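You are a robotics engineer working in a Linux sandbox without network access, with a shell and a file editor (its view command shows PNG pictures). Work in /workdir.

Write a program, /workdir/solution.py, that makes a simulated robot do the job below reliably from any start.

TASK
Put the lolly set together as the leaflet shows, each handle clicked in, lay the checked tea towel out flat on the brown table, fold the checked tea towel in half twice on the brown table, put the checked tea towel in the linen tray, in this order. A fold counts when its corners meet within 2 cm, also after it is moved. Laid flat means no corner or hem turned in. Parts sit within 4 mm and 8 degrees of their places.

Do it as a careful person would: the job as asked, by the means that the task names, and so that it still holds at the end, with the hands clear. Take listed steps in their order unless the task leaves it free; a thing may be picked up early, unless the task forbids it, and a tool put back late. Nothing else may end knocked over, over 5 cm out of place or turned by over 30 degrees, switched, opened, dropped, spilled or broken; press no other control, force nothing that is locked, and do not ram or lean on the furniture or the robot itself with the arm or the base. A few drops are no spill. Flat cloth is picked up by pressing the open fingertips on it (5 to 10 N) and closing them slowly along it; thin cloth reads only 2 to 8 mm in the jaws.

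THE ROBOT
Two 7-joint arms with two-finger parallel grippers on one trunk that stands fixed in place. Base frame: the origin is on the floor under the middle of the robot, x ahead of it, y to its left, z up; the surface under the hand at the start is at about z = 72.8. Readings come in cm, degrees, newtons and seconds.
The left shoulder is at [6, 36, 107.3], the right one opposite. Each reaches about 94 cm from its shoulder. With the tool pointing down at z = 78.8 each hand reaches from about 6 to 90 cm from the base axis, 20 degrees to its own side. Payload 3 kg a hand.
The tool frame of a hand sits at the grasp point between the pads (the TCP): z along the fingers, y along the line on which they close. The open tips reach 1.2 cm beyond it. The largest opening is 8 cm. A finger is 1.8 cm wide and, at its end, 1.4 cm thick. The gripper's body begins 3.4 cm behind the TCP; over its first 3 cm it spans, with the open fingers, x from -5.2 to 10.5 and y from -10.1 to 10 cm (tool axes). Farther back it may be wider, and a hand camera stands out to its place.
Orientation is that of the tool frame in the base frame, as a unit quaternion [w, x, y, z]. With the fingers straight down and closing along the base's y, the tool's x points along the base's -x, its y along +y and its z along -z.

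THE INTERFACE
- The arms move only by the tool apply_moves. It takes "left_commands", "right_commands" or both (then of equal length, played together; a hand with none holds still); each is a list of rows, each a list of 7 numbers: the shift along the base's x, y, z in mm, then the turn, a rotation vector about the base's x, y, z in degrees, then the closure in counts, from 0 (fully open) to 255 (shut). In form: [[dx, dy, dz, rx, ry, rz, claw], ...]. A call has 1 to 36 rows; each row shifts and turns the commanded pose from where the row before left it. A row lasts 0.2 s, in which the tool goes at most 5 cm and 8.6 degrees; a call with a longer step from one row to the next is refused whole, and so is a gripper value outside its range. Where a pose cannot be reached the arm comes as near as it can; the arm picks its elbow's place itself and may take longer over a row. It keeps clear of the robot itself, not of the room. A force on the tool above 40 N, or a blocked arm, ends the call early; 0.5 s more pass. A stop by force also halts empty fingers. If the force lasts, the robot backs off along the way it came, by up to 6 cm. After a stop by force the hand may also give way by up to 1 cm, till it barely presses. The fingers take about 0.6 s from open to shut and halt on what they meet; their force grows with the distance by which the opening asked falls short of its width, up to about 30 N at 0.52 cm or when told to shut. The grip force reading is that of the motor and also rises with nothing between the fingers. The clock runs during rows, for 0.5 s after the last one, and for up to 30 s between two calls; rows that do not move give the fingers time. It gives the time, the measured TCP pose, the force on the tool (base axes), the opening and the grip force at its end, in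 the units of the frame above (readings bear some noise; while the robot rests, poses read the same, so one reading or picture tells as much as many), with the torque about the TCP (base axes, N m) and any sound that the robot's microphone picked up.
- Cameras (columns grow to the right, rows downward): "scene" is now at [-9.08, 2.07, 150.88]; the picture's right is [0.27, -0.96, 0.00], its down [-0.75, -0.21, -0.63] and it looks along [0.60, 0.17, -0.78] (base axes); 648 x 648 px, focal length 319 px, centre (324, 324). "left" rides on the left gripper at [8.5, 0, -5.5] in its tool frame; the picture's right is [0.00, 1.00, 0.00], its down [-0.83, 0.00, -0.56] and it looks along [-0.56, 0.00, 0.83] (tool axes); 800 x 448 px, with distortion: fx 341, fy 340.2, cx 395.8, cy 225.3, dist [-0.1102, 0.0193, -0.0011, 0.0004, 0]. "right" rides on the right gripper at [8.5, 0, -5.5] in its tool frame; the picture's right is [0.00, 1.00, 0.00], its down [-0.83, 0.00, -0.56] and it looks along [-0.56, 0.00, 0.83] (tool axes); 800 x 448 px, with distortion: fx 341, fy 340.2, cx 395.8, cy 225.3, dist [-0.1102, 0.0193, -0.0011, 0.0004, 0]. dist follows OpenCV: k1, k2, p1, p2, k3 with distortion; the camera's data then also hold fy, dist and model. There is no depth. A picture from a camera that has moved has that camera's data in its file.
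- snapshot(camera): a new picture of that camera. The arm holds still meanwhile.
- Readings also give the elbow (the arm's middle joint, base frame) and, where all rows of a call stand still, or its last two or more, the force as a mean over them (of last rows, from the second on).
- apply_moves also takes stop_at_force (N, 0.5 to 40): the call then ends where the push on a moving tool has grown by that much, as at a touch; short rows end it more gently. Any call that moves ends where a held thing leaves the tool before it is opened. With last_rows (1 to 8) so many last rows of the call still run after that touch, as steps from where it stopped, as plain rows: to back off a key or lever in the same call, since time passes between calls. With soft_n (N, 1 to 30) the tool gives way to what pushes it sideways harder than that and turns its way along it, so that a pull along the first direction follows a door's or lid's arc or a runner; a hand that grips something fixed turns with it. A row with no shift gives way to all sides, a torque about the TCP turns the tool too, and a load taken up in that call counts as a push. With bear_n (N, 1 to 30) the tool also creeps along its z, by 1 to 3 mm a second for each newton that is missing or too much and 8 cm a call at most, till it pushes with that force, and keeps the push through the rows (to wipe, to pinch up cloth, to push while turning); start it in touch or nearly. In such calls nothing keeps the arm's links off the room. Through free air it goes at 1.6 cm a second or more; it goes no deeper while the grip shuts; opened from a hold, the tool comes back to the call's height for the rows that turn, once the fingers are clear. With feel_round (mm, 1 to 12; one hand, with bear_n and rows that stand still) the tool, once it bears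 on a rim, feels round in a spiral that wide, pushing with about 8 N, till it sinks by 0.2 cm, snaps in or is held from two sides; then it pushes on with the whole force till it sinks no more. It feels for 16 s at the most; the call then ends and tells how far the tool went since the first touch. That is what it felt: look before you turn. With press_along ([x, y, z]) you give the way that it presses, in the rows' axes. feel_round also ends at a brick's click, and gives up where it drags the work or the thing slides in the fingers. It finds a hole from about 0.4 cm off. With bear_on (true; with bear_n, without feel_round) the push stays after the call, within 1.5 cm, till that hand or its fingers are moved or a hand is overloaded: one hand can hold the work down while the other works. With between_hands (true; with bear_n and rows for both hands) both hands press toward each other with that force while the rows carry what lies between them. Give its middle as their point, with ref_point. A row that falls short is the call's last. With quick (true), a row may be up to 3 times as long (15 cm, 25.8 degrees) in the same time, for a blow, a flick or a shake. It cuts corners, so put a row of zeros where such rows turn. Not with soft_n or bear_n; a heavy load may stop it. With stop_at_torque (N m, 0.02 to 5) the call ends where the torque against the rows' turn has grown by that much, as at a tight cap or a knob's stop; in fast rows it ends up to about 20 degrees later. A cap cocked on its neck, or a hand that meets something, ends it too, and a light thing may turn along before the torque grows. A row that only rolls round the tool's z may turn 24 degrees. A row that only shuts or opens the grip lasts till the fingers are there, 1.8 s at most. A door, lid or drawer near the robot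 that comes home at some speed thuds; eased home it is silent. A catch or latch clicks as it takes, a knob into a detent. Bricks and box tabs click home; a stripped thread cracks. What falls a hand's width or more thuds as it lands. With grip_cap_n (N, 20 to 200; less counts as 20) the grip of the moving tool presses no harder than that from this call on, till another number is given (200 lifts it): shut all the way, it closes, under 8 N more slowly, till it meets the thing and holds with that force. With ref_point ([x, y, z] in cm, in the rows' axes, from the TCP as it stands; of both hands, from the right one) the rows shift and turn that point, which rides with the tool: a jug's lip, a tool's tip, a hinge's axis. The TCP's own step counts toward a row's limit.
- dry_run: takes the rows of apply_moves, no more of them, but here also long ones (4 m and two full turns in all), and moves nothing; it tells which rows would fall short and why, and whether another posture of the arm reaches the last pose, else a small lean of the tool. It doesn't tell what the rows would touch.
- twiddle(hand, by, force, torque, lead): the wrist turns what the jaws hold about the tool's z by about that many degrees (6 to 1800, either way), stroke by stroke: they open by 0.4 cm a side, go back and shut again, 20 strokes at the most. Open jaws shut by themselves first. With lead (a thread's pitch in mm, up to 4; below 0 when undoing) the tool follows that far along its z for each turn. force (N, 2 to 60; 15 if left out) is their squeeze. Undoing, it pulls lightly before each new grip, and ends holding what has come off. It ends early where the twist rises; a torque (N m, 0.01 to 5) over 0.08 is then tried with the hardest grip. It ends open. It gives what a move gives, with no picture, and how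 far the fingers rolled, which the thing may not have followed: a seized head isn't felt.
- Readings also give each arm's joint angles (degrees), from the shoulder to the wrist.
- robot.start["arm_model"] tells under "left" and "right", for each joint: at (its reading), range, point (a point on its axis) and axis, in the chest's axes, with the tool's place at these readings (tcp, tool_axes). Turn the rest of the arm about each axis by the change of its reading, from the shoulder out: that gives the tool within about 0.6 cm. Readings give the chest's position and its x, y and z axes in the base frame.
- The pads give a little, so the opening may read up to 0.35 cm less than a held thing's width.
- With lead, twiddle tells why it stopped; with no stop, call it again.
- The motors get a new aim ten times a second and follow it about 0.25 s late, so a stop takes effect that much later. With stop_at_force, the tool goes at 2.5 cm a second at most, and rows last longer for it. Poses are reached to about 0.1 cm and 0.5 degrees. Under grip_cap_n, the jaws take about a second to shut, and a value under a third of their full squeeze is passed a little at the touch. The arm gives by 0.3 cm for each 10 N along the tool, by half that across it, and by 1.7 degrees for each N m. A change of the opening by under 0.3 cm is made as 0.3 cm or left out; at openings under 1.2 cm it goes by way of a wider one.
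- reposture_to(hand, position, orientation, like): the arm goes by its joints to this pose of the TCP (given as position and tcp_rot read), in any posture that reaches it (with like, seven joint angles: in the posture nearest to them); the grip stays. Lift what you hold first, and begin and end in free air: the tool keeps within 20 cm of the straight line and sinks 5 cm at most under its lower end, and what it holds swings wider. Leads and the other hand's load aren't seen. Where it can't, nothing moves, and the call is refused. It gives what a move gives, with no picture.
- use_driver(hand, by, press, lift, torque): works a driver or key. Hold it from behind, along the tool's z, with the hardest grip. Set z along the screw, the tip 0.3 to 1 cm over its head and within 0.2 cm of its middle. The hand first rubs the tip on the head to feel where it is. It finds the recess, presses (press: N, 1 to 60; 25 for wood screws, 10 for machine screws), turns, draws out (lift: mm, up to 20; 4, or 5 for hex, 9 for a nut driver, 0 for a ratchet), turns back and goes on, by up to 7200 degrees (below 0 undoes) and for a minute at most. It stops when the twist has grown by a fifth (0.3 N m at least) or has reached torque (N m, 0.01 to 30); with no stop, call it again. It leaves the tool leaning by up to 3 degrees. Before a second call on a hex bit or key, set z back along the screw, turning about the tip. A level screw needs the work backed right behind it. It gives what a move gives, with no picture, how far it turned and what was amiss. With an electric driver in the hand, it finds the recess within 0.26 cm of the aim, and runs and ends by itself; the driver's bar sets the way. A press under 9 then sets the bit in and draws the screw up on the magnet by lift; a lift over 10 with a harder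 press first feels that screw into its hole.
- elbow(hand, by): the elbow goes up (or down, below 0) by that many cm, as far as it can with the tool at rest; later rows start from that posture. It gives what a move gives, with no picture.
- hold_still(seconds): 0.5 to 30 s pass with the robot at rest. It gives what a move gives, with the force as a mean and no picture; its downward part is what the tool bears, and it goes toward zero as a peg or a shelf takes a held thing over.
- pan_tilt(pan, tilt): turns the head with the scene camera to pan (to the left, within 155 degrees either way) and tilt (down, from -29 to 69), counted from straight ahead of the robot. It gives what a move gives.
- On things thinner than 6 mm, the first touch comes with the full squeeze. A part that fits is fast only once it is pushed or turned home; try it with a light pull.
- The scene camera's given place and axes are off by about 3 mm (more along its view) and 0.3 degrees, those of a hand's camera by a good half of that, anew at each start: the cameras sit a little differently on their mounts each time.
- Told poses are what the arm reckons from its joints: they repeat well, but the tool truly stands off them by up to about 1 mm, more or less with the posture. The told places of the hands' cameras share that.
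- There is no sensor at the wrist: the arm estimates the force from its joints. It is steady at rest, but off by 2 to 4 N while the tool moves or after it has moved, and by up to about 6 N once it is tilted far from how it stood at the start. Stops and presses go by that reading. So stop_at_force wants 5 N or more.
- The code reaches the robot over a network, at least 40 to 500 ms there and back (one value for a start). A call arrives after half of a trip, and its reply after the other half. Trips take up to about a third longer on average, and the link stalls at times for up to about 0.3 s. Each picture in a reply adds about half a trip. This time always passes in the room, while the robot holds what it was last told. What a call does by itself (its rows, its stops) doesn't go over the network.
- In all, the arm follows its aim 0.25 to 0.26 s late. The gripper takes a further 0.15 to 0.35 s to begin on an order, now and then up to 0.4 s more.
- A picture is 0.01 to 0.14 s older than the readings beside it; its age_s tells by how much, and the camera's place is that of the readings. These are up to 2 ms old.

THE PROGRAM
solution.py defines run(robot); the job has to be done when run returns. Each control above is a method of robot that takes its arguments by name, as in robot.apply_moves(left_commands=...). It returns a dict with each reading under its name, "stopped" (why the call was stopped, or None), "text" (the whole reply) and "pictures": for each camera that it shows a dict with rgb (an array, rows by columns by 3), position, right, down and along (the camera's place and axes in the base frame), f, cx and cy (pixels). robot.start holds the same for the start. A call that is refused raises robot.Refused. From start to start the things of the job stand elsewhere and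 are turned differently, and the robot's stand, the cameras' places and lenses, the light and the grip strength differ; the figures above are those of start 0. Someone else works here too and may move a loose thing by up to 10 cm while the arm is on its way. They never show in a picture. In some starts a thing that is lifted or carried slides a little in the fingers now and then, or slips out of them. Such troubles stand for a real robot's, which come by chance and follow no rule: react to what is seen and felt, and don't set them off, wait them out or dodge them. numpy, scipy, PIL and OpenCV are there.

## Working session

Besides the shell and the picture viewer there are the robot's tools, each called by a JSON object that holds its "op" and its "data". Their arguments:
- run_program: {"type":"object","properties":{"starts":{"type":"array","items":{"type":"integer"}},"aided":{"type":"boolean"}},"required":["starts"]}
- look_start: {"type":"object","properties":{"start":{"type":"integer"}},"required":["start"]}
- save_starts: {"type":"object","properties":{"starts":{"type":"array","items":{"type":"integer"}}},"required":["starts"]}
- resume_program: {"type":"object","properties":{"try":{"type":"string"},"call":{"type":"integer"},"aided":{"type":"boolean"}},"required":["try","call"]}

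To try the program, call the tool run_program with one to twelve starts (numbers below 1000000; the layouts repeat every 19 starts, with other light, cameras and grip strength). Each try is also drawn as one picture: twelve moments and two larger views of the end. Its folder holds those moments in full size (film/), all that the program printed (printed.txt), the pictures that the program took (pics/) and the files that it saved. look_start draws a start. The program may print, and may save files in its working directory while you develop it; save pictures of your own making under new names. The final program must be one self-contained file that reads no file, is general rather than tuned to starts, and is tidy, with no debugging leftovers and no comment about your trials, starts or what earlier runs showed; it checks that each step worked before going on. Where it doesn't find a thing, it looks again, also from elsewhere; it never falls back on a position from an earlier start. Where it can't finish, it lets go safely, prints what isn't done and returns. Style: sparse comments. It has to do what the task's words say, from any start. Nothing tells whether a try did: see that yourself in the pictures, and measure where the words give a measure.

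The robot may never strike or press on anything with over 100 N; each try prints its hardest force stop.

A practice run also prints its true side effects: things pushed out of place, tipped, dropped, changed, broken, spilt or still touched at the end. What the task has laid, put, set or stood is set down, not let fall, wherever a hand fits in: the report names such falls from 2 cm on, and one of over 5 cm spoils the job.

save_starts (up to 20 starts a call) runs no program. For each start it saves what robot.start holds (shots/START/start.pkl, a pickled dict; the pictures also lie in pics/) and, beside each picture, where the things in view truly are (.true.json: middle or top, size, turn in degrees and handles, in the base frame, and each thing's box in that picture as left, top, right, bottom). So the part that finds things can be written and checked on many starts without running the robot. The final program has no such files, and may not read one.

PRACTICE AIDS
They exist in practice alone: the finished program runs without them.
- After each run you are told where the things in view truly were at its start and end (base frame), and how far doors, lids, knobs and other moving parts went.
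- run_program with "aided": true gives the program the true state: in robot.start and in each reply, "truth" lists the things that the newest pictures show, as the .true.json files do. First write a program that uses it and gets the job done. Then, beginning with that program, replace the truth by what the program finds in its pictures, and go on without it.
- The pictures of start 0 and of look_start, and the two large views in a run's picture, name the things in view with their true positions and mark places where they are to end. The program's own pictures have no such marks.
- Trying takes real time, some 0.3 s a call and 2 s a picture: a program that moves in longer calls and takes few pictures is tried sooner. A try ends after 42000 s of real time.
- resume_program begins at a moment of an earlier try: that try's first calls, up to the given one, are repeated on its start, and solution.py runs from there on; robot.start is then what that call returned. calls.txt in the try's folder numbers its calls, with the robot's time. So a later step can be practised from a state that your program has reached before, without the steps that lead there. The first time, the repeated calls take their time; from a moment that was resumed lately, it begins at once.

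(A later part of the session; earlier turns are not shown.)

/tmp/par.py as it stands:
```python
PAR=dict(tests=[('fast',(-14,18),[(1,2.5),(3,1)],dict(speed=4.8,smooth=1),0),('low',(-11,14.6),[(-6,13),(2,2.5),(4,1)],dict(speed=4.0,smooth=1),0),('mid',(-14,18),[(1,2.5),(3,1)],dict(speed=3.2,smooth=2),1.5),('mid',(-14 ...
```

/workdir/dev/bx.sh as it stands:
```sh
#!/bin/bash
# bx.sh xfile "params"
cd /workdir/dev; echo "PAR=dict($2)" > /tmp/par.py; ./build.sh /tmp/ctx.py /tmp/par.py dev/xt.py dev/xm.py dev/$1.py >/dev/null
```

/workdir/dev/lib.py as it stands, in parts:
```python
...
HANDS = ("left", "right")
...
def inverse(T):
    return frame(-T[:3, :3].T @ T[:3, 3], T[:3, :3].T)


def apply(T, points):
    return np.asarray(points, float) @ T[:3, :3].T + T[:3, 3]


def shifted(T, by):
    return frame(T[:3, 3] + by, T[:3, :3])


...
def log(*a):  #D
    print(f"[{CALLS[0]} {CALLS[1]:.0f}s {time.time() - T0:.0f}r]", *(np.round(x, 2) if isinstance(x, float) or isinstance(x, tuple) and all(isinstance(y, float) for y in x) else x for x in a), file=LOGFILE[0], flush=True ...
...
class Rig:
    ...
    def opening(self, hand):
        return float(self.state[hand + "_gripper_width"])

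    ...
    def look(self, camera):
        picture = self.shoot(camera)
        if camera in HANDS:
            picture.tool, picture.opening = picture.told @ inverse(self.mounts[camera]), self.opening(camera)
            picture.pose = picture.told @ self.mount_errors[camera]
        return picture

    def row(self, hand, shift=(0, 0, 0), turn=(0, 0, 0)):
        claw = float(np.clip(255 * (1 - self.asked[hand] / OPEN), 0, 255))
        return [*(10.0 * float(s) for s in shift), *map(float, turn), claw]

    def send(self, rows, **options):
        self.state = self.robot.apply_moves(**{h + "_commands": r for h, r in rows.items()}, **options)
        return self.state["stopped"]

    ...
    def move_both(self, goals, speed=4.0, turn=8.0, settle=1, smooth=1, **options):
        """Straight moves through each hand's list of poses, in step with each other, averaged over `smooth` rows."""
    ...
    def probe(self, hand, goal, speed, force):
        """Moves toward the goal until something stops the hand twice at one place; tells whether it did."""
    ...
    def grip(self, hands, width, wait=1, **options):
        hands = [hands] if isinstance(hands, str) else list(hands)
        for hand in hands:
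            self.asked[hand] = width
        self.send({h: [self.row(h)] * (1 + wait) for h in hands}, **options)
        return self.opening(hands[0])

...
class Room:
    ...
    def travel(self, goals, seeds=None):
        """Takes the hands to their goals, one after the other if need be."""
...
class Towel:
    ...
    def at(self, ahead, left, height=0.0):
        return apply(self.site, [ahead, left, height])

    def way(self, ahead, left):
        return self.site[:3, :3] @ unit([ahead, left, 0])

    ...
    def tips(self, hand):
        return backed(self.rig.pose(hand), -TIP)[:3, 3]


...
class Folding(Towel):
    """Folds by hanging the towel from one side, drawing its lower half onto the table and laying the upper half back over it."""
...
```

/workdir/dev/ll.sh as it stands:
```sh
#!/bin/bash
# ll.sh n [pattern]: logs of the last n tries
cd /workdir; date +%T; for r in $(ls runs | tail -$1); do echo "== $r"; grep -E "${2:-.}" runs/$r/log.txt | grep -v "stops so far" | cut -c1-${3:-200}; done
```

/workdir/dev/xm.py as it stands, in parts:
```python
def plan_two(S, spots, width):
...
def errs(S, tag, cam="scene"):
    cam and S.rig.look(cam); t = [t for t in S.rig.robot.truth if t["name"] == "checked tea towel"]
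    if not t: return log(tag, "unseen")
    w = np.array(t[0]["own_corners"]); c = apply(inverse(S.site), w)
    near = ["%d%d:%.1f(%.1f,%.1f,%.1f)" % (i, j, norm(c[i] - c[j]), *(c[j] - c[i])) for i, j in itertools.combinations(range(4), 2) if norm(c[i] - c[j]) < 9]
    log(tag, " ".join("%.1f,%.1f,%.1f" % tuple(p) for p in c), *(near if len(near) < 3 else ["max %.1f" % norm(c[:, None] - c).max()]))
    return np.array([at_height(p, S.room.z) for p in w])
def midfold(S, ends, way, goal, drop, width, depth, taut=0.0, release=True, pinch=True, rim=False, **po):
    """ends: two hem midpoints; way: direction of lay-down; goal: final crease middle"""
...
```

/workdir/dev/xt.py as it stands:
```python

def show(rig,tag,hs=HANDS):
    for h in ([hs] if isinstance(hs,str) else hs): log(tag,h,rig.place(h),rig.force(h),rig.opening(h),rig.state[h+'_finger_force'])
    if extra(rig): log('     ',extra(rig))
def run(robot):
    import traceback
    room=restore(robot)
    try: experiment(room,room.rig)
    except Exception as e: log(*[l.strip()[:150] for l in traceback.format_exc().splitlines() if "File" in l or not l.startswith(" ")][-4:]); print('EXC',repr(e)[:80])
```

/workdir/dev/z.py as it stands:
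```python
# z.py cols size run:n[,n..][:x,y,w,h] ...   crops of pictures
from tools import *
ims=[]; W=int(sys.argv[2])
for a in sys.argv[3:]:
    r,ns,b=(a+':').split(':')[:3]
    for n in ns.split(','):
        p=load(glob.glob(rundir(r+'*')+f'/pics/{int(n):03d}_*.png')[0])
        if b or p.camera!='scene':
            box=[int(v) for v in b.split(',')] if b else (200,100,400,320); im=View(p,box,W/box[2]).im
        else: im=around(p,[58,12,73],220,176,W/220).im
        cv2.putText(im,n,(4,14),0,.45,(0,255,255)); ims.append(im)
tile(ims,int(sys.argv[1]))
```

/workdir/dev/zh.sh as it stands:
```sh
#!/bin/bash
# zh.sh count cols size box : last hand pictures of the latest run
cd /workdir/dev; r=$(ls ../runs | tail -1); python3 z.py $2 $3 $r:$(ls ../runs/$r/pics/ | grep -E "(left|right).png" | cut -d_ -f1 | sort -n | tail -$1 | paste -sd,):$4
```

View /workdir/dev/a.png

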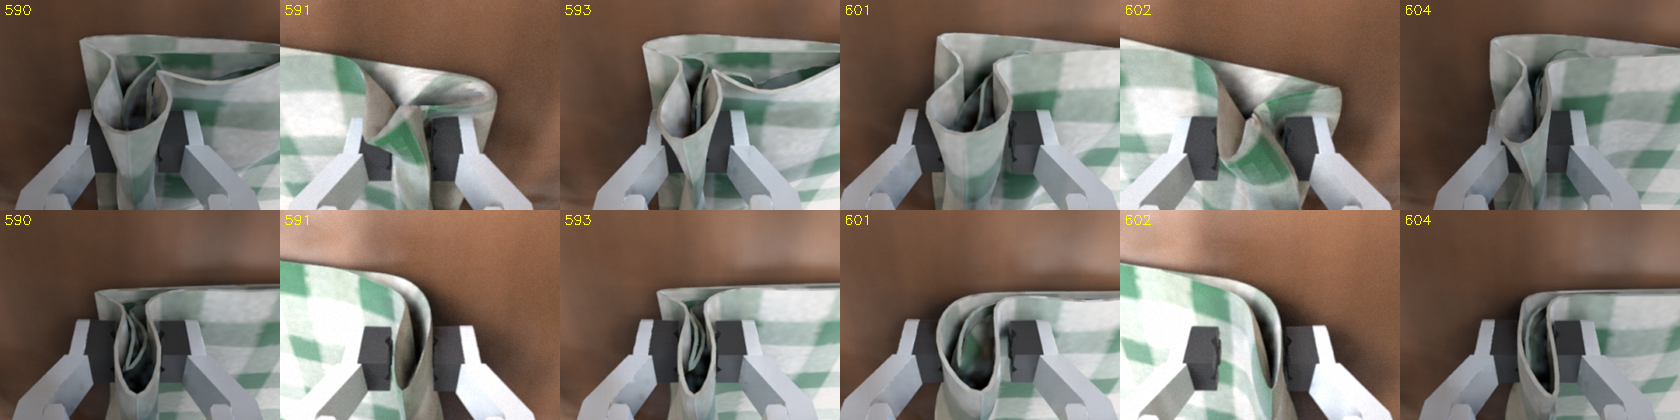

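```bash
cd /workdir; cat > dev/x14.py <<'E'
def experiment(room,rig):
    S=Folding(room); c=errs(S,'flat'); m=c.mean(0); l=S.way(0,1); f=S.way(1,0); width=8.0
    def lens(tag):
        rig.look('right'); t=[t for t in rig.robot.truth if t["name"]=="checked tea towel"]
        if not t: rig.look('scene'); t=[t for t in rig.robot.truth if t["name"]=="checked tea towel"]
        w=apply(inverse(S.site),t[0]['own_corners'])
        log(tag,'inner %.2f outer %.2f | far %.2f near %.2f | lat %.2f %.2f'%(w[0,0]-w[1,0],w[3,0]-w[2,0],w[0,0]-w[3,0],w[2,0]-w[1,0],w[3,1]-w[0,1],w[2,1]-w[1,1]),[rig.opening(h) for h in HANDS],round(S.tips('right')[2]-room.z,2))
    spots={'right':m+PAR['depth']*l,'left':m+24*l}
    cost,tools,joints=plan_two(S,spots,width); rig.asked.update(left=width,right=width)
    room.travel({h:shifted(tools[h],5*Z) for h in HANDS},joints); lens('hover')
    def press():
        rig.move_both({h:shifted(tools[h],1.3*Z) for h in HANDS},speed=0.6,settle=0)
        for h in HANDS: rig.probe(h,shifted(tools[h],-0.6*Z),0.16,6)
        lens('pressed')
    press()
    for goal in PAR['stops']:
        if goal=='again':
            rig.move_both({h:shifted(tools[h],1.6*Z) for h in HANDS}); rig.grip(HANDS,8.0,wait=2); lens('opened'); press(); continue
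        rows={h:[] for h in HANDS}; w0=rig.asked['left']
        for w in [w0]+list(np.linspace(w0,goal,int(abs(w0-goal)/0.5)+1)[1:])+[goal]*2:
            for h in HANDS: rig.asked[h]=w; rows[h].append(rig.row(h))
        st=rig.send(rows,bear_n=5,press_along=[0,0,-1]); lens(f'to {goal} {(st or "")[:50]}')
    for h in HANDS: S.held[h]=0.0
    midfold(S,None,f,S.at(4,1),17.5,PAR.get('w',8.0),None,pinch=False,rim=True,release=False)
E
dev/bx.sh x14 "depth=1.6,stops=[7,5,3,2,1.3,0]"
```

```text
(no output)
```

{"op": "resume_program", "data": {"try": "059_start13", "call": 490, "aided": true}}

```text
start 13: the program ran to its end; ended at 1091 s after 30 calls; force stops 0; side effects: du towel is still touched; picture: runs/070_start13/film.png
truly, at the start (base frame, cm): lolly stand middle [63.2, -24.7, 75.1], turned -84.0 degrees; filling funnel middle [46.2, -9.8, 75.7], turned -95.0 degrees; lolly mould middle [55.9, -9.8, 76.6], turned -90.0 degrees; lolly mould middle [51.9, -18.6, 76.6], turned -96.0 degrees; lolly mould middle [50.9, -37.4, 76.6], turned -78.0 degrees; lolly handle middle [54.1, 0.1, 74.6], turned 65.0 degrees; lolly handle middle [62.6, -42.0, 74.6], turned 114.0 degrees; lolly handle middle [68.7, -7.9, 74.6], turned 146.0 degrees; checked tea towel middle [65.1, 17.1, 75.1], its own corners [[56.9, 12.7, 73.1], [64.3, 4.2, 74.3], [75.3, 28.1, 73.1], [60.7, 28.8, 73.2]], 25% lying open; brown table top [74.2, 15.3, 73.0], turned -84.0 degrees; tray top [60.6, 60.0, 73.6], turned -95.0 degrees; drying block middle [75.0, -23.3, 74.5], turned -84.0 degrees; lolly set leaflet middle [95.6, -16.6, 86.2], turned -72.0 degrees
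truly, at the end (base frame, cm): lolly stand middle [62.9, -34.7, 75.1], turned -84.0 degrees; filling funnel middle [66.6, -34.2, 77.3], turned -95.0 degrees; lolly mould middle [62.0, -40.4, 77.4], turned -84.0 degrees; lolly mould middle [60.6, -29.2, 77.4], turned -84.0 degrees; lolly mould middle [61.3, -34.8, 77.4], turned -84.0 degrees; lolly handle middle [60.6, -29.2, 80.3], turned 96.0 degrees; lolly handle middle [62.0, -40.4, 80.3], turned 96.0 degrees; lolly handle middle [61.3, -34.8, 80.3], turned 96.0 degrees; checked tea towel middle [57.6, 12.2, 73.7], its own corners [[49.8, -0.5, 73.1], [50.6, -0.6, 73.3], [50.5, -1.1, 73.4], [51.6, -1.2, 73.1]], 23% lying open; brown table top [74.2, 15.3, 73.0], turned -84.0 degrees; tray top [60.6, 60.0, 73.6], turned -95.0 degrees; drying block middle [74.9, -23.9, 74.5], turned -84.0 degrees; linen tray middle [60.6, 60.0, 74.7], turned -95.0 degrees; lolly set leaflet middle [95.6, -16.6, 86.2], turned -72.0 degrees
```

```bash
cd /workdir; dev/ll.sh 1 | sed 's/^\[[^]]*\] //'; cd dev; rm a.png; ./zh.sh 7 4 400 170,120,460,300
```

```text
07:33:19
== 070_start13
flat 18.0,-10.7,0.1 -17.5,-10.5,-0.0 -18.2,-11.0,-0.0 17.6,-11.1,0.2 03:0.6(-0.5,-0.5,0.1) 12:0.8(-0.6,-0.4,0.0)
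hover inner 35.58 outer 35.78 | far 0.45 near -0.65 | lat -0.46 -0.43 [8.01, 7.98] 4.94
pressed inner 35.58 outer 35.78 | far 0.45 near -0.65 | lat -0.46 -0.43 [8.01, 7.98] 0.33
to 7  inner 34.58 outer 34.68 | far 0.55 near -0.65 | lat -0.44 -0.43 [6.94, 6.92] 0.3
to 5  inner 32.46 outer 32.47 | far 0.54 near -0.55 | lat -0.35 -0.44 [4.86, 4.99] 0.29
to 3  inner 30.56 outer 30.66 | far 0.55 near -0.65 | lat -0.44 -0.43 [2.86, 2.91] 0.3
to 2  inner 29.56 outer 29.65 | far 0.55 near -0.64 | lat -0.44 -0.34 [1.87, 1.9] 0.29
to 1.3  inner 29.26 outer 29.25 | far 0.55 near -0.54 | lat -0.44 -0.35 [1.3, 1.56] 0.31
to 0  inner 29.36 outer 29.36 | far 0.55 near -0.55 | lat -0.44 -0.44 [0.44, 1.33] 0.31
up -24.6,-10.4,1.3 -27.9,-10.9,2.9 -28.1,-11.6,2.8 -24.4,-11.2,2.7 max 4.0
  force [ 2.1 -1.4  0.9] [-0.2  1.5 -0.2] [0.44, 1.3] 17.5
down -11.3,-11.2,-0.0 -10.5,-11.4,0.2 -10.6,-11.9,0.3 -9.6,-12.1,-0.0 max 1.9
```

View /workdir/dev/a.png

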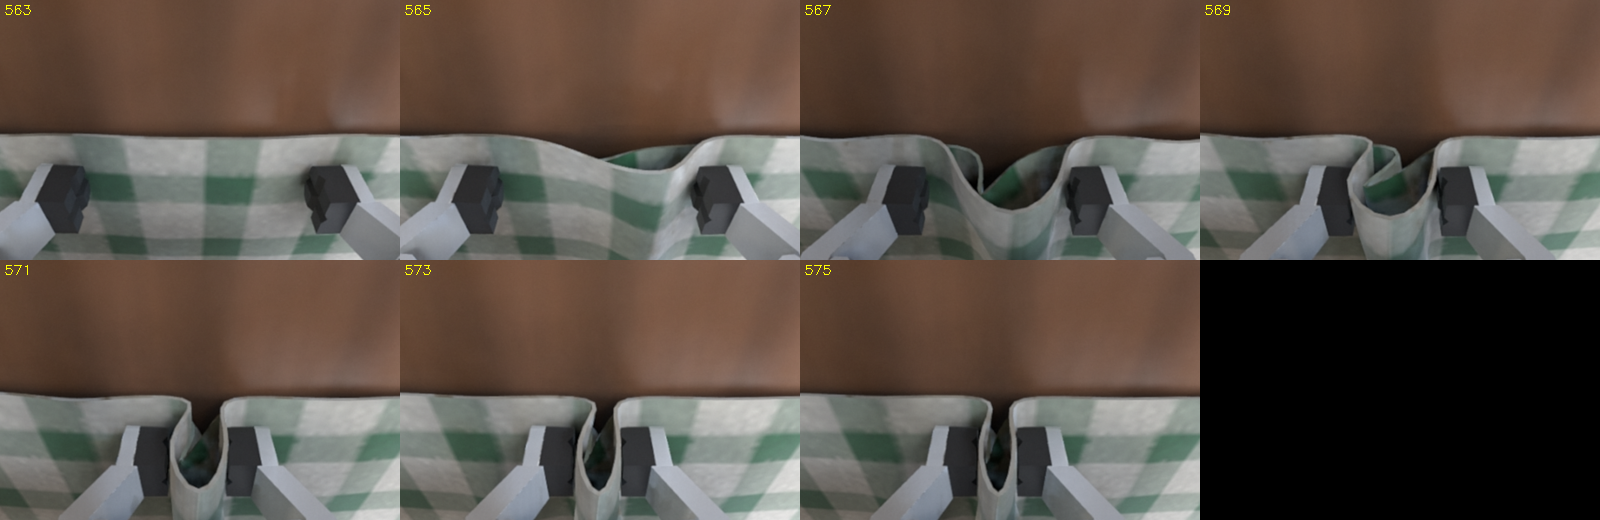

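```bash
cd /workdir && wc -l src/*.py && cat src/30_cloth.py src/32_towel.py
```

```text
   272 src/00_core.py
    37 src/01_dev.py
   137 src/05_rig.py
   169 src/10_vision.py
    77 src/12_models.py
    90 src/14_fit.py
   208 src/16_world.py
   290 src/18_room.py
    85 src/20_grasps.py
   438 src/22_lolly.py
    96 src/30_cloth.py
   251 src/32_towel.py
    76 src/34_fold.py
    89 src/36_stow.py
    13 src/90_run.py
     7 src/95_dev.py
  2335 total
# ---------------------------------------------------------------- seeing the towel

class Corner:
    def __init__(self, tip, inward, angle):
        self.tip, self.inward, self.angle = tip, inward, angle


class Outline:
    """The towel's rim as a picture shows it on the table, anticlockwise in even steps."""

    STEP = 0.25

    def __init__(self, room, picture, height=0.2):
        self.plan = plan = Plan(room.table.pose, (-1, 66), (-62, 62), 0.2)
        points = plan.points + height * Z
        pixels = picture.project(points)
        seen = picture.inside(pixels, 2) & (picture.depth(points) > 0)
        seen &= sample(room.hidden(picture).astype(np.uint8), pixels, cv2.INTER_NEAREST) == 0
        stripes = sample(colour_map(picture, "check"), pixels)
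        cloth = morph(seen & (np.maximum(sample(colour_map(picture, "cloth"), pixels), stripes) > 0.5), cv2.MORPH_OPEN, 1)
        self.mask = ndimage.binary_fill_holes(largest(cloth, stripes + 0.01))
        self.area = float(self.mask.sum() * plan.cell ** 2)
        if self.area < 2 or self.area > 60 and stripes[self.mask].mean() < 0.02:
            raise Failure("the towel is not to be seen")
        self.shade = np.log(sample(picture.rgb[..., 0], pixels) + 8.0, dtype=np.float32)
        self.hems = plan.points[cloth & morph(morph(seen & ~cloth, cv2.MORPH_OPEN, 5), cv2.MORPH_DILATE, 1)]
        rim = cv2.findContours(self.mask.astype(np.uint8), cv2.RETR_EXTERNAL, cv2.CHAIN_APPROX_NONE)[0][0][::-1, 0]
        rim = ndimage.gaussian_filter1d(rim.astype(float), 1.0, axis=0, mode="wrap")
        way = np.concatenate([[0], np.cumsum(norm(np.diff(rim, axis=0)))]) * plan.cell
        rim = np.column_stack([np.interp(np.arange(0, way[-1], self.STEP), way, c) for c in rim.T])
        self.points = plan.place(rim)
        self.sure = sample(ndimage.binary_erosion(seen, iterations=3).astype(np.uint8), rim, cv2.INTER_NEAREST) > 0

    def covers(self, points):
        return sample(self.mask.astype(np.uint8), self.plan.cells(points), cv2.INTER_NEAREST) > 0

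    def corners(self, blunt=130):
        """The tips of the rim, with the way into the cloth and the angle between the edges."""
        reach = int(5 / self.STEP)
        ahead, behind = (unit(sum(np.roll(self.points, -side * k, 0) - self.points for k in range(2, reach, 2)))
                         for side in (1, -1))
        angles = np.degrees(np.arctan2(np.cross(ahead, behind)[:, 2], (ahead * behind).sum(1))) % 360
        tips = (angles == ndimage.minimum_filter1d(angles, reach, mode="wrap")) & (angles < blunt)
        tips &= ndimage.minimum_filter1d(self.sure, reach + 1, mode="wrap")
        return [Corner(self.points[k], rot(Z, angles[k] / 2) @ ahead[k], angles[k]) for k in np.flatnonzero(tips)]

    def weave(self, spot, radius):
        """The direction of the stripes round a spot, as a bearing between -45 and 45."""
        near = (norm(self.plan.points - spot) < radius) & morph(self.mask, cv2.MORPH_ERODE, 4)
        rows, columns = (ndimage.gaussian_filter(self.shade, 1.3, order)[near] for order in ((1, 0), (0, 1)))
        slopes = columns + 1j * rows
        return wrap(np.degrees(np.angle((slopes ** 4 / (np.abs(slopes) ** 2 + 1e-9)).sum())) / 4 + bearing(self.plan.origin[:3, 0]), 90)

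    def sheet(self):
        """Frame and size of the least rectangle round the towel, and how far the rim stays behind it at the most."""
        middle, turn, length, width = rectangle(self.points)
        pose = frame(middle, rot(Z, wrap(turn - 90, 180)))
        corners = apply(pose, np.sign(CORNERS) * [width / 2, length / 2, 0])
        sides = np.linspace(corners, np.roll(corners, -1, 0), 40, axis=1)
        return pose, length, width, cKDTree(self.points).query(sides)[0]

    def corner_like(self, tip, inward, within):
        """The corner that best matches the expected one."""
        near = [c for c in self.corners(150) if norm(c.tip - tip) < within and angle_between(c.inward, inward) < 75]
        if not near:
            raise Failure("a corner of the towel is not where it should be")
        return min(near, key=lambda c: (c.tip - tip) @ inward + 0.5 * norm(c.tip - tip) + max(c.angle - 95, 0) / 15)

    def square(self, tip, inward):
        """Where the hems of a corner meet when they are drawn straight on, whatever becomes of the tip itself."""
        local = (self.hems - tip) @ np.column_stack([inward, np.cross(Z, inward), Z])
        local = local[(np.abs(norm(local) - 8.5) < 4) & (local[:, 0] > 0)]
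        sides, fits = [local[side * local[:, 1] > 1] for side in (1, -1)], []
        if min(map(len, sides)) < 8:
            return tip
        for turn in range(-24, 25, 2):
            normals = np.array([heading(turn - 45), heading(turn + 45)])
            offsets = [np.median(side @ normal) for side, normal in zip(sides, normals)]
            misfit = sum(np.minimum(np.abs(s @ n - o), 0.5).mean() for s, n, o in zip(sides, normals, offsets))
            fits.append((misfit, (np.array(offsets) - 0.1) @ normals))
        misfit, meeting = min(fits, key=lambda f: f[0])
        log("   square", meeting[:2], round(misfit, 2), *map(len, sides))  #D
        return tip + rot(Z, bearing(inward)) @ meeting * (norm(meeting) < 3.5)

    def reach(self, tip, inward):
        """How far the cloth sticks out beyond a point near one of its corners."""
        return float(np.max((tip - self.hems[norm(self.hems - tip) < 4]) @ inward, initial=-4))

    def span(self, corner, depth):
        """Middle and width of the cloth across a corner, as far in as fingers at that depth reach."""
        across, steps = np.cross(Z, corner.inward), np.arange(-4, 4.01, 0.2)
        lines = corner.tip + np.linspace(0, depth + 0.9, 8)[:, None, None] * corner.inward + steps[:, None] * across
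        covered = np.append(steps[self.covers(lines).any(0)], 0.0)
        return corner.tip + depth * corner.inward + across * (covered.min() + covered.max()) / 2, np.ptp(covered)


# ---------------------------------------------------------------- handling the towel

class Towel:
    """Moves of the hands on the towel, about a clear site on the table."""

    TURNS, ROLL_ROOM = (0, 180), 80

    def __init__(self, room):
        self.room, self.rig = room, room.rig
        self.site = room.towel_site()[0]
        self.edge = -(inverse(room.table.pose) @ self.site)[0, 3]
        self.centre = float(np.clip(-self.site[1, 3], -8, 8))
        self.held = {}

    def at(self, ahead, left, height=0.0):
        return apply(self.site, [ahead, left, height])

    def way(self, ahead, left):
        return self.site[:3, :3] @ unit([ahead, left, 0])

    def overview(self):
        self.room.park()
        self.rig.turn_head(bearing(self.at(9, 0)), 50)
        picture = self.rig.look("scene")
        self.room.heap = find_heap(picture, self.room.table)
        return Outline(self.room, picture)

    def close_view(self, hand, target, yaw, distance=24):
        pictures = self.room.look_at(hand, target + 0.2 * distance * heading(yaw), distance, [yaw], lean=-18)
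        if not pictures:
            raise Failure(f"the {hand} camera cannot be brought over the towel")
        return Outline(self.room, pictures[0])

    def pinch_plan(self, hand, spot, ridge, width):
        """Cost, pose and joints for fingers that stand on the table on both sides of a spot."""
        room, rig, options = self.room, self.rig, []
        for turn, lean in itertools.product(self.TURNS, (0, 12, -12, 24, -24, 35, -35)):
            tool = backed(down(spot, bearing(ridge) + turn, lean), TIP)
            options.append((abs(lean) / 40, shifted(tool, (room.z - fingers(tool, width)[0].lowest) * Z)))
        joints, slack = rig.arms[hand].solve([tool for _, tool in options])
        slack = np.minimum(slack, rig.arms[hand].solve([shifted(tool, 6 * Z) for _, tool in options], joints)[1])
        points, best = room.obstacles(), (np.inf, None, None)
        for (cost, tool), q, spare in zip(options, joints, slack):
            cost += max(20 - spare, 0) / 20 + max(self.ROLL_ROOM - rig.arms[hand].roll_room(q), 0) / 50 if spare > 4 else np.inf
            if cost < best[0]:
                free = min(clearance(hand_parts(tool, width), points), room.arm_room(hand, q, points),
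                           room.room_between({hand: q, OTHER[hand]: rig.joints(OTHER[hand])}) - 1)
                best = min(best, (cost + tightness(free, 1.0), tool, q), key=lambda plan: plan[0])
        return best

    def pinch(self, hand, spot, ridge, width):
        room, rig = self.room, self.rig
        _, tool, joints = self.pinch_plan(hand, spot, ridge, width)
        if tool is None:
            raise Failure(f"the {hand} hand cannot get at the towel")
        rig.asked[hand] = width
        room.travel({hand: shifted(tool, 5 * Z)}, {hand: joints})
        rig.move(hand, shifted(tool, 0.8 * Z), speed=0.5, settle=0, stop_at_force=7)
        rig.probe(hand, shifted(tool, -0.6 * Z), 0.16, 6)
        touched = rig.place(hand)[2] - tool[2, 3]  #D
        rows = [rig.row(hand)] * 2
        for rig.asked[hand] in np.linspace(width, 0, int(width / 0.5) + 2):
            rows.append(rig.row(hand))
        if rig.send({hand: rows + rows[-1:] * 2}, bear_n=5, press_along=[0, 0, -1]):
            log("   SPIKE", rig.state["stopped"][:80], len(rows))  #D
            rig.grip(hand, 0.0)
        rig.move(hand, shifted(rig.pose(hand), 0.8 * Z))
        log("pinch", hand, spot, round(width, 1), "touch", round(touched, 2), "lean", round(angle_between(tool[:3, 2], -Z)), rig.opening(hand), rig.state[hand + "_finger_force"])  #D
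        self.held[hand] = 180.0 * (tool[:3, 0] @ ridge > 0)
        self.check_holds()

    def take_corner(self, hand, tip, inward, within=5.0, depths=(1.6, 2.0, 2.6)):
        for depth in depths:
            _, tool, _ = self.pinch_plan(hand, tip + depth * inward, inward, 6.0)
            outline = self.close_view(hand, tip, bearing(inward if tool is None else -tool[:3, 0]), 18 + within)
            corner = outline.corner_like(tip, inward, within)
            tell(self.rig, f"corner {corner.tip} {bearing(corner.inward):.0f} angle {corner.angle:.0f} expected {tip}")  #D
            spot, width = outline.span(corner, depth)
            try:
                self.pinch(hand, spot, corner.inward, min(width + 1.2, OPEN))
                return corner
            except Failure:
                tip, inward = corner.tip, corner.inward
                self.room.go({hand: self.room.raised(self.rig.pose(hand), 7)})
        raise Failure(f"the {hand} hand gets no hold of the towel")

    def check_holds(self):
        lost = [hand for hand in self.held if self.rig.opening(hand) < 0.06]
        for hand in lost:
            del self.held[hand]
        if lost:
            raise Failure(f"the towel is not in the {lost[0]} hand")

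    def poses(self, hand, way):
        """Tool poses for points of the fingertips, each given with the way that the pinched ridge is to point."""
        joints, poses = self.rig.joints(hand), []
        for point, ridge, *lean in way:
            pose, joints = self.room.ease(hand, down(point, bearing(ridge) + self.held[hand]), joints, *lean)
            poses.append(pose)
        return poses

    def carry(self, ways, speed=3.0, smooth=6, **options):
        goals = {hand: self.poses(hand, way) for hand, way in ways.items()}
        stopped = self.rig.move_both(goals, speed=speed, smooth=smooth, **options)
        self.check_holds()
        if not (stopped and options):
            self.room.check(stopped, {})
            self.room.go({hand: poses[-1] for hand, poses in goals.items() if not self.rig.is_at(hand, poses[-1])})

    def release(self, hands, width=6.0):
        self.rig.grip(hands, width, wait=3)
        for hand in list(hands):
            self.held.pop(hand, None)
        self.room.go({hand: shifted(backed(self.rig.pose(hand), 2), 4 * Z) for hand in hands}, speed=1.5)

    def pat(self, hand, spot, width=1.3, floor=0.0):
        """Presses the crease of a pinch out, from where the hand hovers."""
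        rig = self.rig
        rig.asked[hand] = width
        tool = shifted(rig.pose(hand), at_height(spot - self.tips(hand), self.room.z + floor - min(f.lowest for f in fingers(rig.pose(hand), width))))
        rig.move(hand, shifted(tool, 3.5 * Z), speed=1.5, settle=2)
        rig.move(hand, shifted(tool, 1.5 * Z), speed=0.5, settle=0)
        rig.probe(hand, shifted(tool, -0.4 * Z), 0.2, 7)
        rig.move(hand, shifted(tool, 5 * Z), speed=1.5)

    def flatten(self, hand, tip, inward):
        _, tool, joints = self.pinch_plan(hand, tip + 2 * inward, inward, 4.0)
        if tool is not None:
            self.room.travel({hand: shifted(tool, 5 * Z)}, {hand: joints})
            for depth, width in ((4.0, 3.6), (2.0, 1.3)):
                self.pat(hand, tip + depth * inward, width)
                true(self, "flattened", hand)  #D

    def tips(self, hand):
        return backed(self.rig.pose(hand), -TIP)[:3, 3]


class Spreading(Towel):
    """Lets gravity find the corners, then lays the towel down by one long edge."""

    def spread(self):
        for relays in itertools.count():
            outline = self.overview()
            pose, length, width, dents = outline.sheet()
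            tell(self.rig, f"SHEET {outline.area / 1750:.2f} {length:.1f} {width:.1f} corners {dents[:, 0]} hems {dents[:, 4:-4].max(1)} at {apply(inverse(self.site), pose[:3, 3])} {gap(pose, self.site)[1]:.0f}")  #D
            if min(length - LONG, width - SHORT) > -1.5 and dents.max() < 1.8 and outline.area > 0.93 * LONG * SHORT:
                return pose
            if relays == 4:
                raise Failure("the towel does not come to lie flat")
            if relays:  #D
                return  #D
            self.unfold(outline)

    def near_edge(self, outline):
        """The left and the right corner of a long edge that lies toward the robot, or None."""
        for left, right in itertools.permutations(outline.corners(118), 2):
            across = left.tip - right.tip
            ahead = unit(np.cross(across, Z))
            if (-6 < norm(across) - LONG < 2 and angle_between(across, self.way(0, 1)) < 35
                    and angle_between(left.inward, ahead - unit(across)) < 25 and angle_between(right.inward, ahead + unit(across)) < 25):
                return left, right
        return None

    def unfold(self, outline):
        hand = self.take_any(outline)
        for _ in range(7):
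            length = self.take_lowest(hand)
            hand = OTHER[hand]
            for _ in range(2 * (length > DIAGONAL - 8)):
                if self.stretch() < DIAGONAL - 7:
                    break
                top, corner = self.show_flap()
                if corner:
                    self.release([top])
                    self.take_corner(top, corner.tip, corner.inward)
                    return self.lay_down()
        raise Failure("the towel does not come open")

    def take_any(self, outline):
        plans = [(self.pinch_plan(hand, c.tip + 2 * c.inward, c.inward, OPEN)[0] + abs(c.angle - 80) / 60, hand, c)
                 for c in outline.corners(150) for hand in HANDS]
        _, hand, corner = min(plans, key=lambda plan: plan[0])
        self.take_corner(hand, corner.tip, corner.inward, 7.0)
        return hand

    def take_lowest(self, hand):
        """Hangs the towel from one hand, trails its lowest corner on the table and takes that with the other.

        Returns how long the towel hung down.
        """
        other, side = OTHER[hand], SIDE[hand]
        inward = self.way(0, -side)
        if other in self.held:
            self.carry({h: [(self.at(0, self.centre + 14 * SIDE[h], 20 if h == hand else 10), self.way(0, -SIDE[h]))] for h in HANDS})
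            self.release([other])
        self.room.park([other])
        feet = [self.at(0, self.centre + side * left) for left in range(-14, 12, 2)]
        foot = next((f for f in feet if self.rig.arms[hand].span(f) < 80), feet[-1])
        self.carry({hand: [(at_height(self.rig.place(hand), self.room.z + 36), inward), (foot + (DIAGONAL + 3) * Z, inward)]})
        length = self.hanging_length(hand)
        tell(self.rig, f"hang {length:.1f} {self.rig.place(hand)}")  #D
        self.carry({hand: [(foot - way * inward + max(length + height, 14) * Z, inward)
                           for way, height in ((0, 1), (28, -13), (42, -24))]}, speed=2.2)
        rim = Outline(self.room, self.rig.look("scene")).points
        self.take_corner(other, rim[np.argmax(rim @ inward)], -inward, 8.0)
        return length

    def hanging_length(self, hand):
        picture, top = self.rig.look("scene"), self.rig.place(hand)
        try:
            rim = Outline(self.room, picture).points
        except Failure:
            return DIAGONAL / 2
        heights = picture.on_plane(picture.project(rim), top, unit(at_height(top - picture.eye, 0)))[:, 2]
        return float(np.clip(top[2] - TIP - heights.min(), DIAGONAL / 2, DIAGONAL - 1))

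    def diagonal(self, *stops):
        return {h: [(self.at(ahead, self.centre / 2 + SIDE[h] * half, height), self.way(0, -SIDE[h])) for ahead, half, height in stops]
                for h in HANDS}

    def stretch(self):
        """Pulls the towel taut between the hands; returns their distance."""
        self.carry(self.diagonal((0, 19, 28), (13, 21, 37)))
        self.carry(self.diagonal((13, DIAGONAL / 2 - 2.5, 35)), stop_at_force=9)
        log("stretch", norm(self.rig.place("left") - self.rig.place("right")), self.rig.force("left"), self.rig.force("right"), self.rig.state["stopped"])  #D
        return norm(self.rig.place("left") - self.rig.place("right"))

    def show_flap(self):
        """Trails the free corners of the diagonally held towel on the table; returns the upper one and the hand next to it."""
        self.carry(self.diagonal((11, 27, 29), (-1, 27, 23), (self.edge + 5, 27, 9), (self.edge + 4, 25, 5)), speed=2.0)
        outline = Outline(self.room, self.rig.look("scene"))
        slant = wrap(outline.weave(self.at(self.edge + 13, self.centre / 2), 5) - bearing(self.way(1, 0)), 90)
        top = "left" if slant < 0 else "right"
        tell(self.rig, f"flaps {slant:.0f} " + " ".join(f"{apply(inverse(self.site), c.tip)[:2] - [self.edge, self.centre / 2]}{c.angle:.0f}" for c in outline.corners()))  #D
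        expected = self.at(self.edge + 29, self.centre / 2 + 10.5 * SIDE[top])
        return top, next((c for c in outline.corners(110) if norm(c.tip - expected) < 9 and c.angle > 70
                          and angle_between(c.inward, self.way(-1, 0)) < 45), None)

    def long_edge(self, toward, *stops):
        return {h: [(self.at(ahead, SIDE[h] * (LONG / 2 - slack), height), self.way(-toward, -SIDE[h])) for ahead, slack, height in stops]
                for h in HANDS}

    def lay_down(self):
        """Draws the towel, held by a long edge, over the table's rim onto the site."""
        self.carry(self.long_edge(1, (-3, 5, 28), (self.edge + 3, 3.5, SHORT + 4)))
        self.carry(self.long_edge(1, (self.edge + 3, 1.6, SHORT + 3)), stop_at_force=9)
        self.carry(self.long_edge(1, (self.edge - 5, 1.6, SHORT + 3), (self.edge - 5, 1.6, SHORT - 8)), speed=1.5)
        tell(self.rig, f"sheet {self.rig.force('left')} {self.rig.force('right')}", "scene")  #D
        self.carry(self.long_edge(1, (11, 1.6, 5), (SHORT / 2 - 1.2, 1.6, 0.6)), speed=2.0, smooth=4)
        self.release(HANDS)
```

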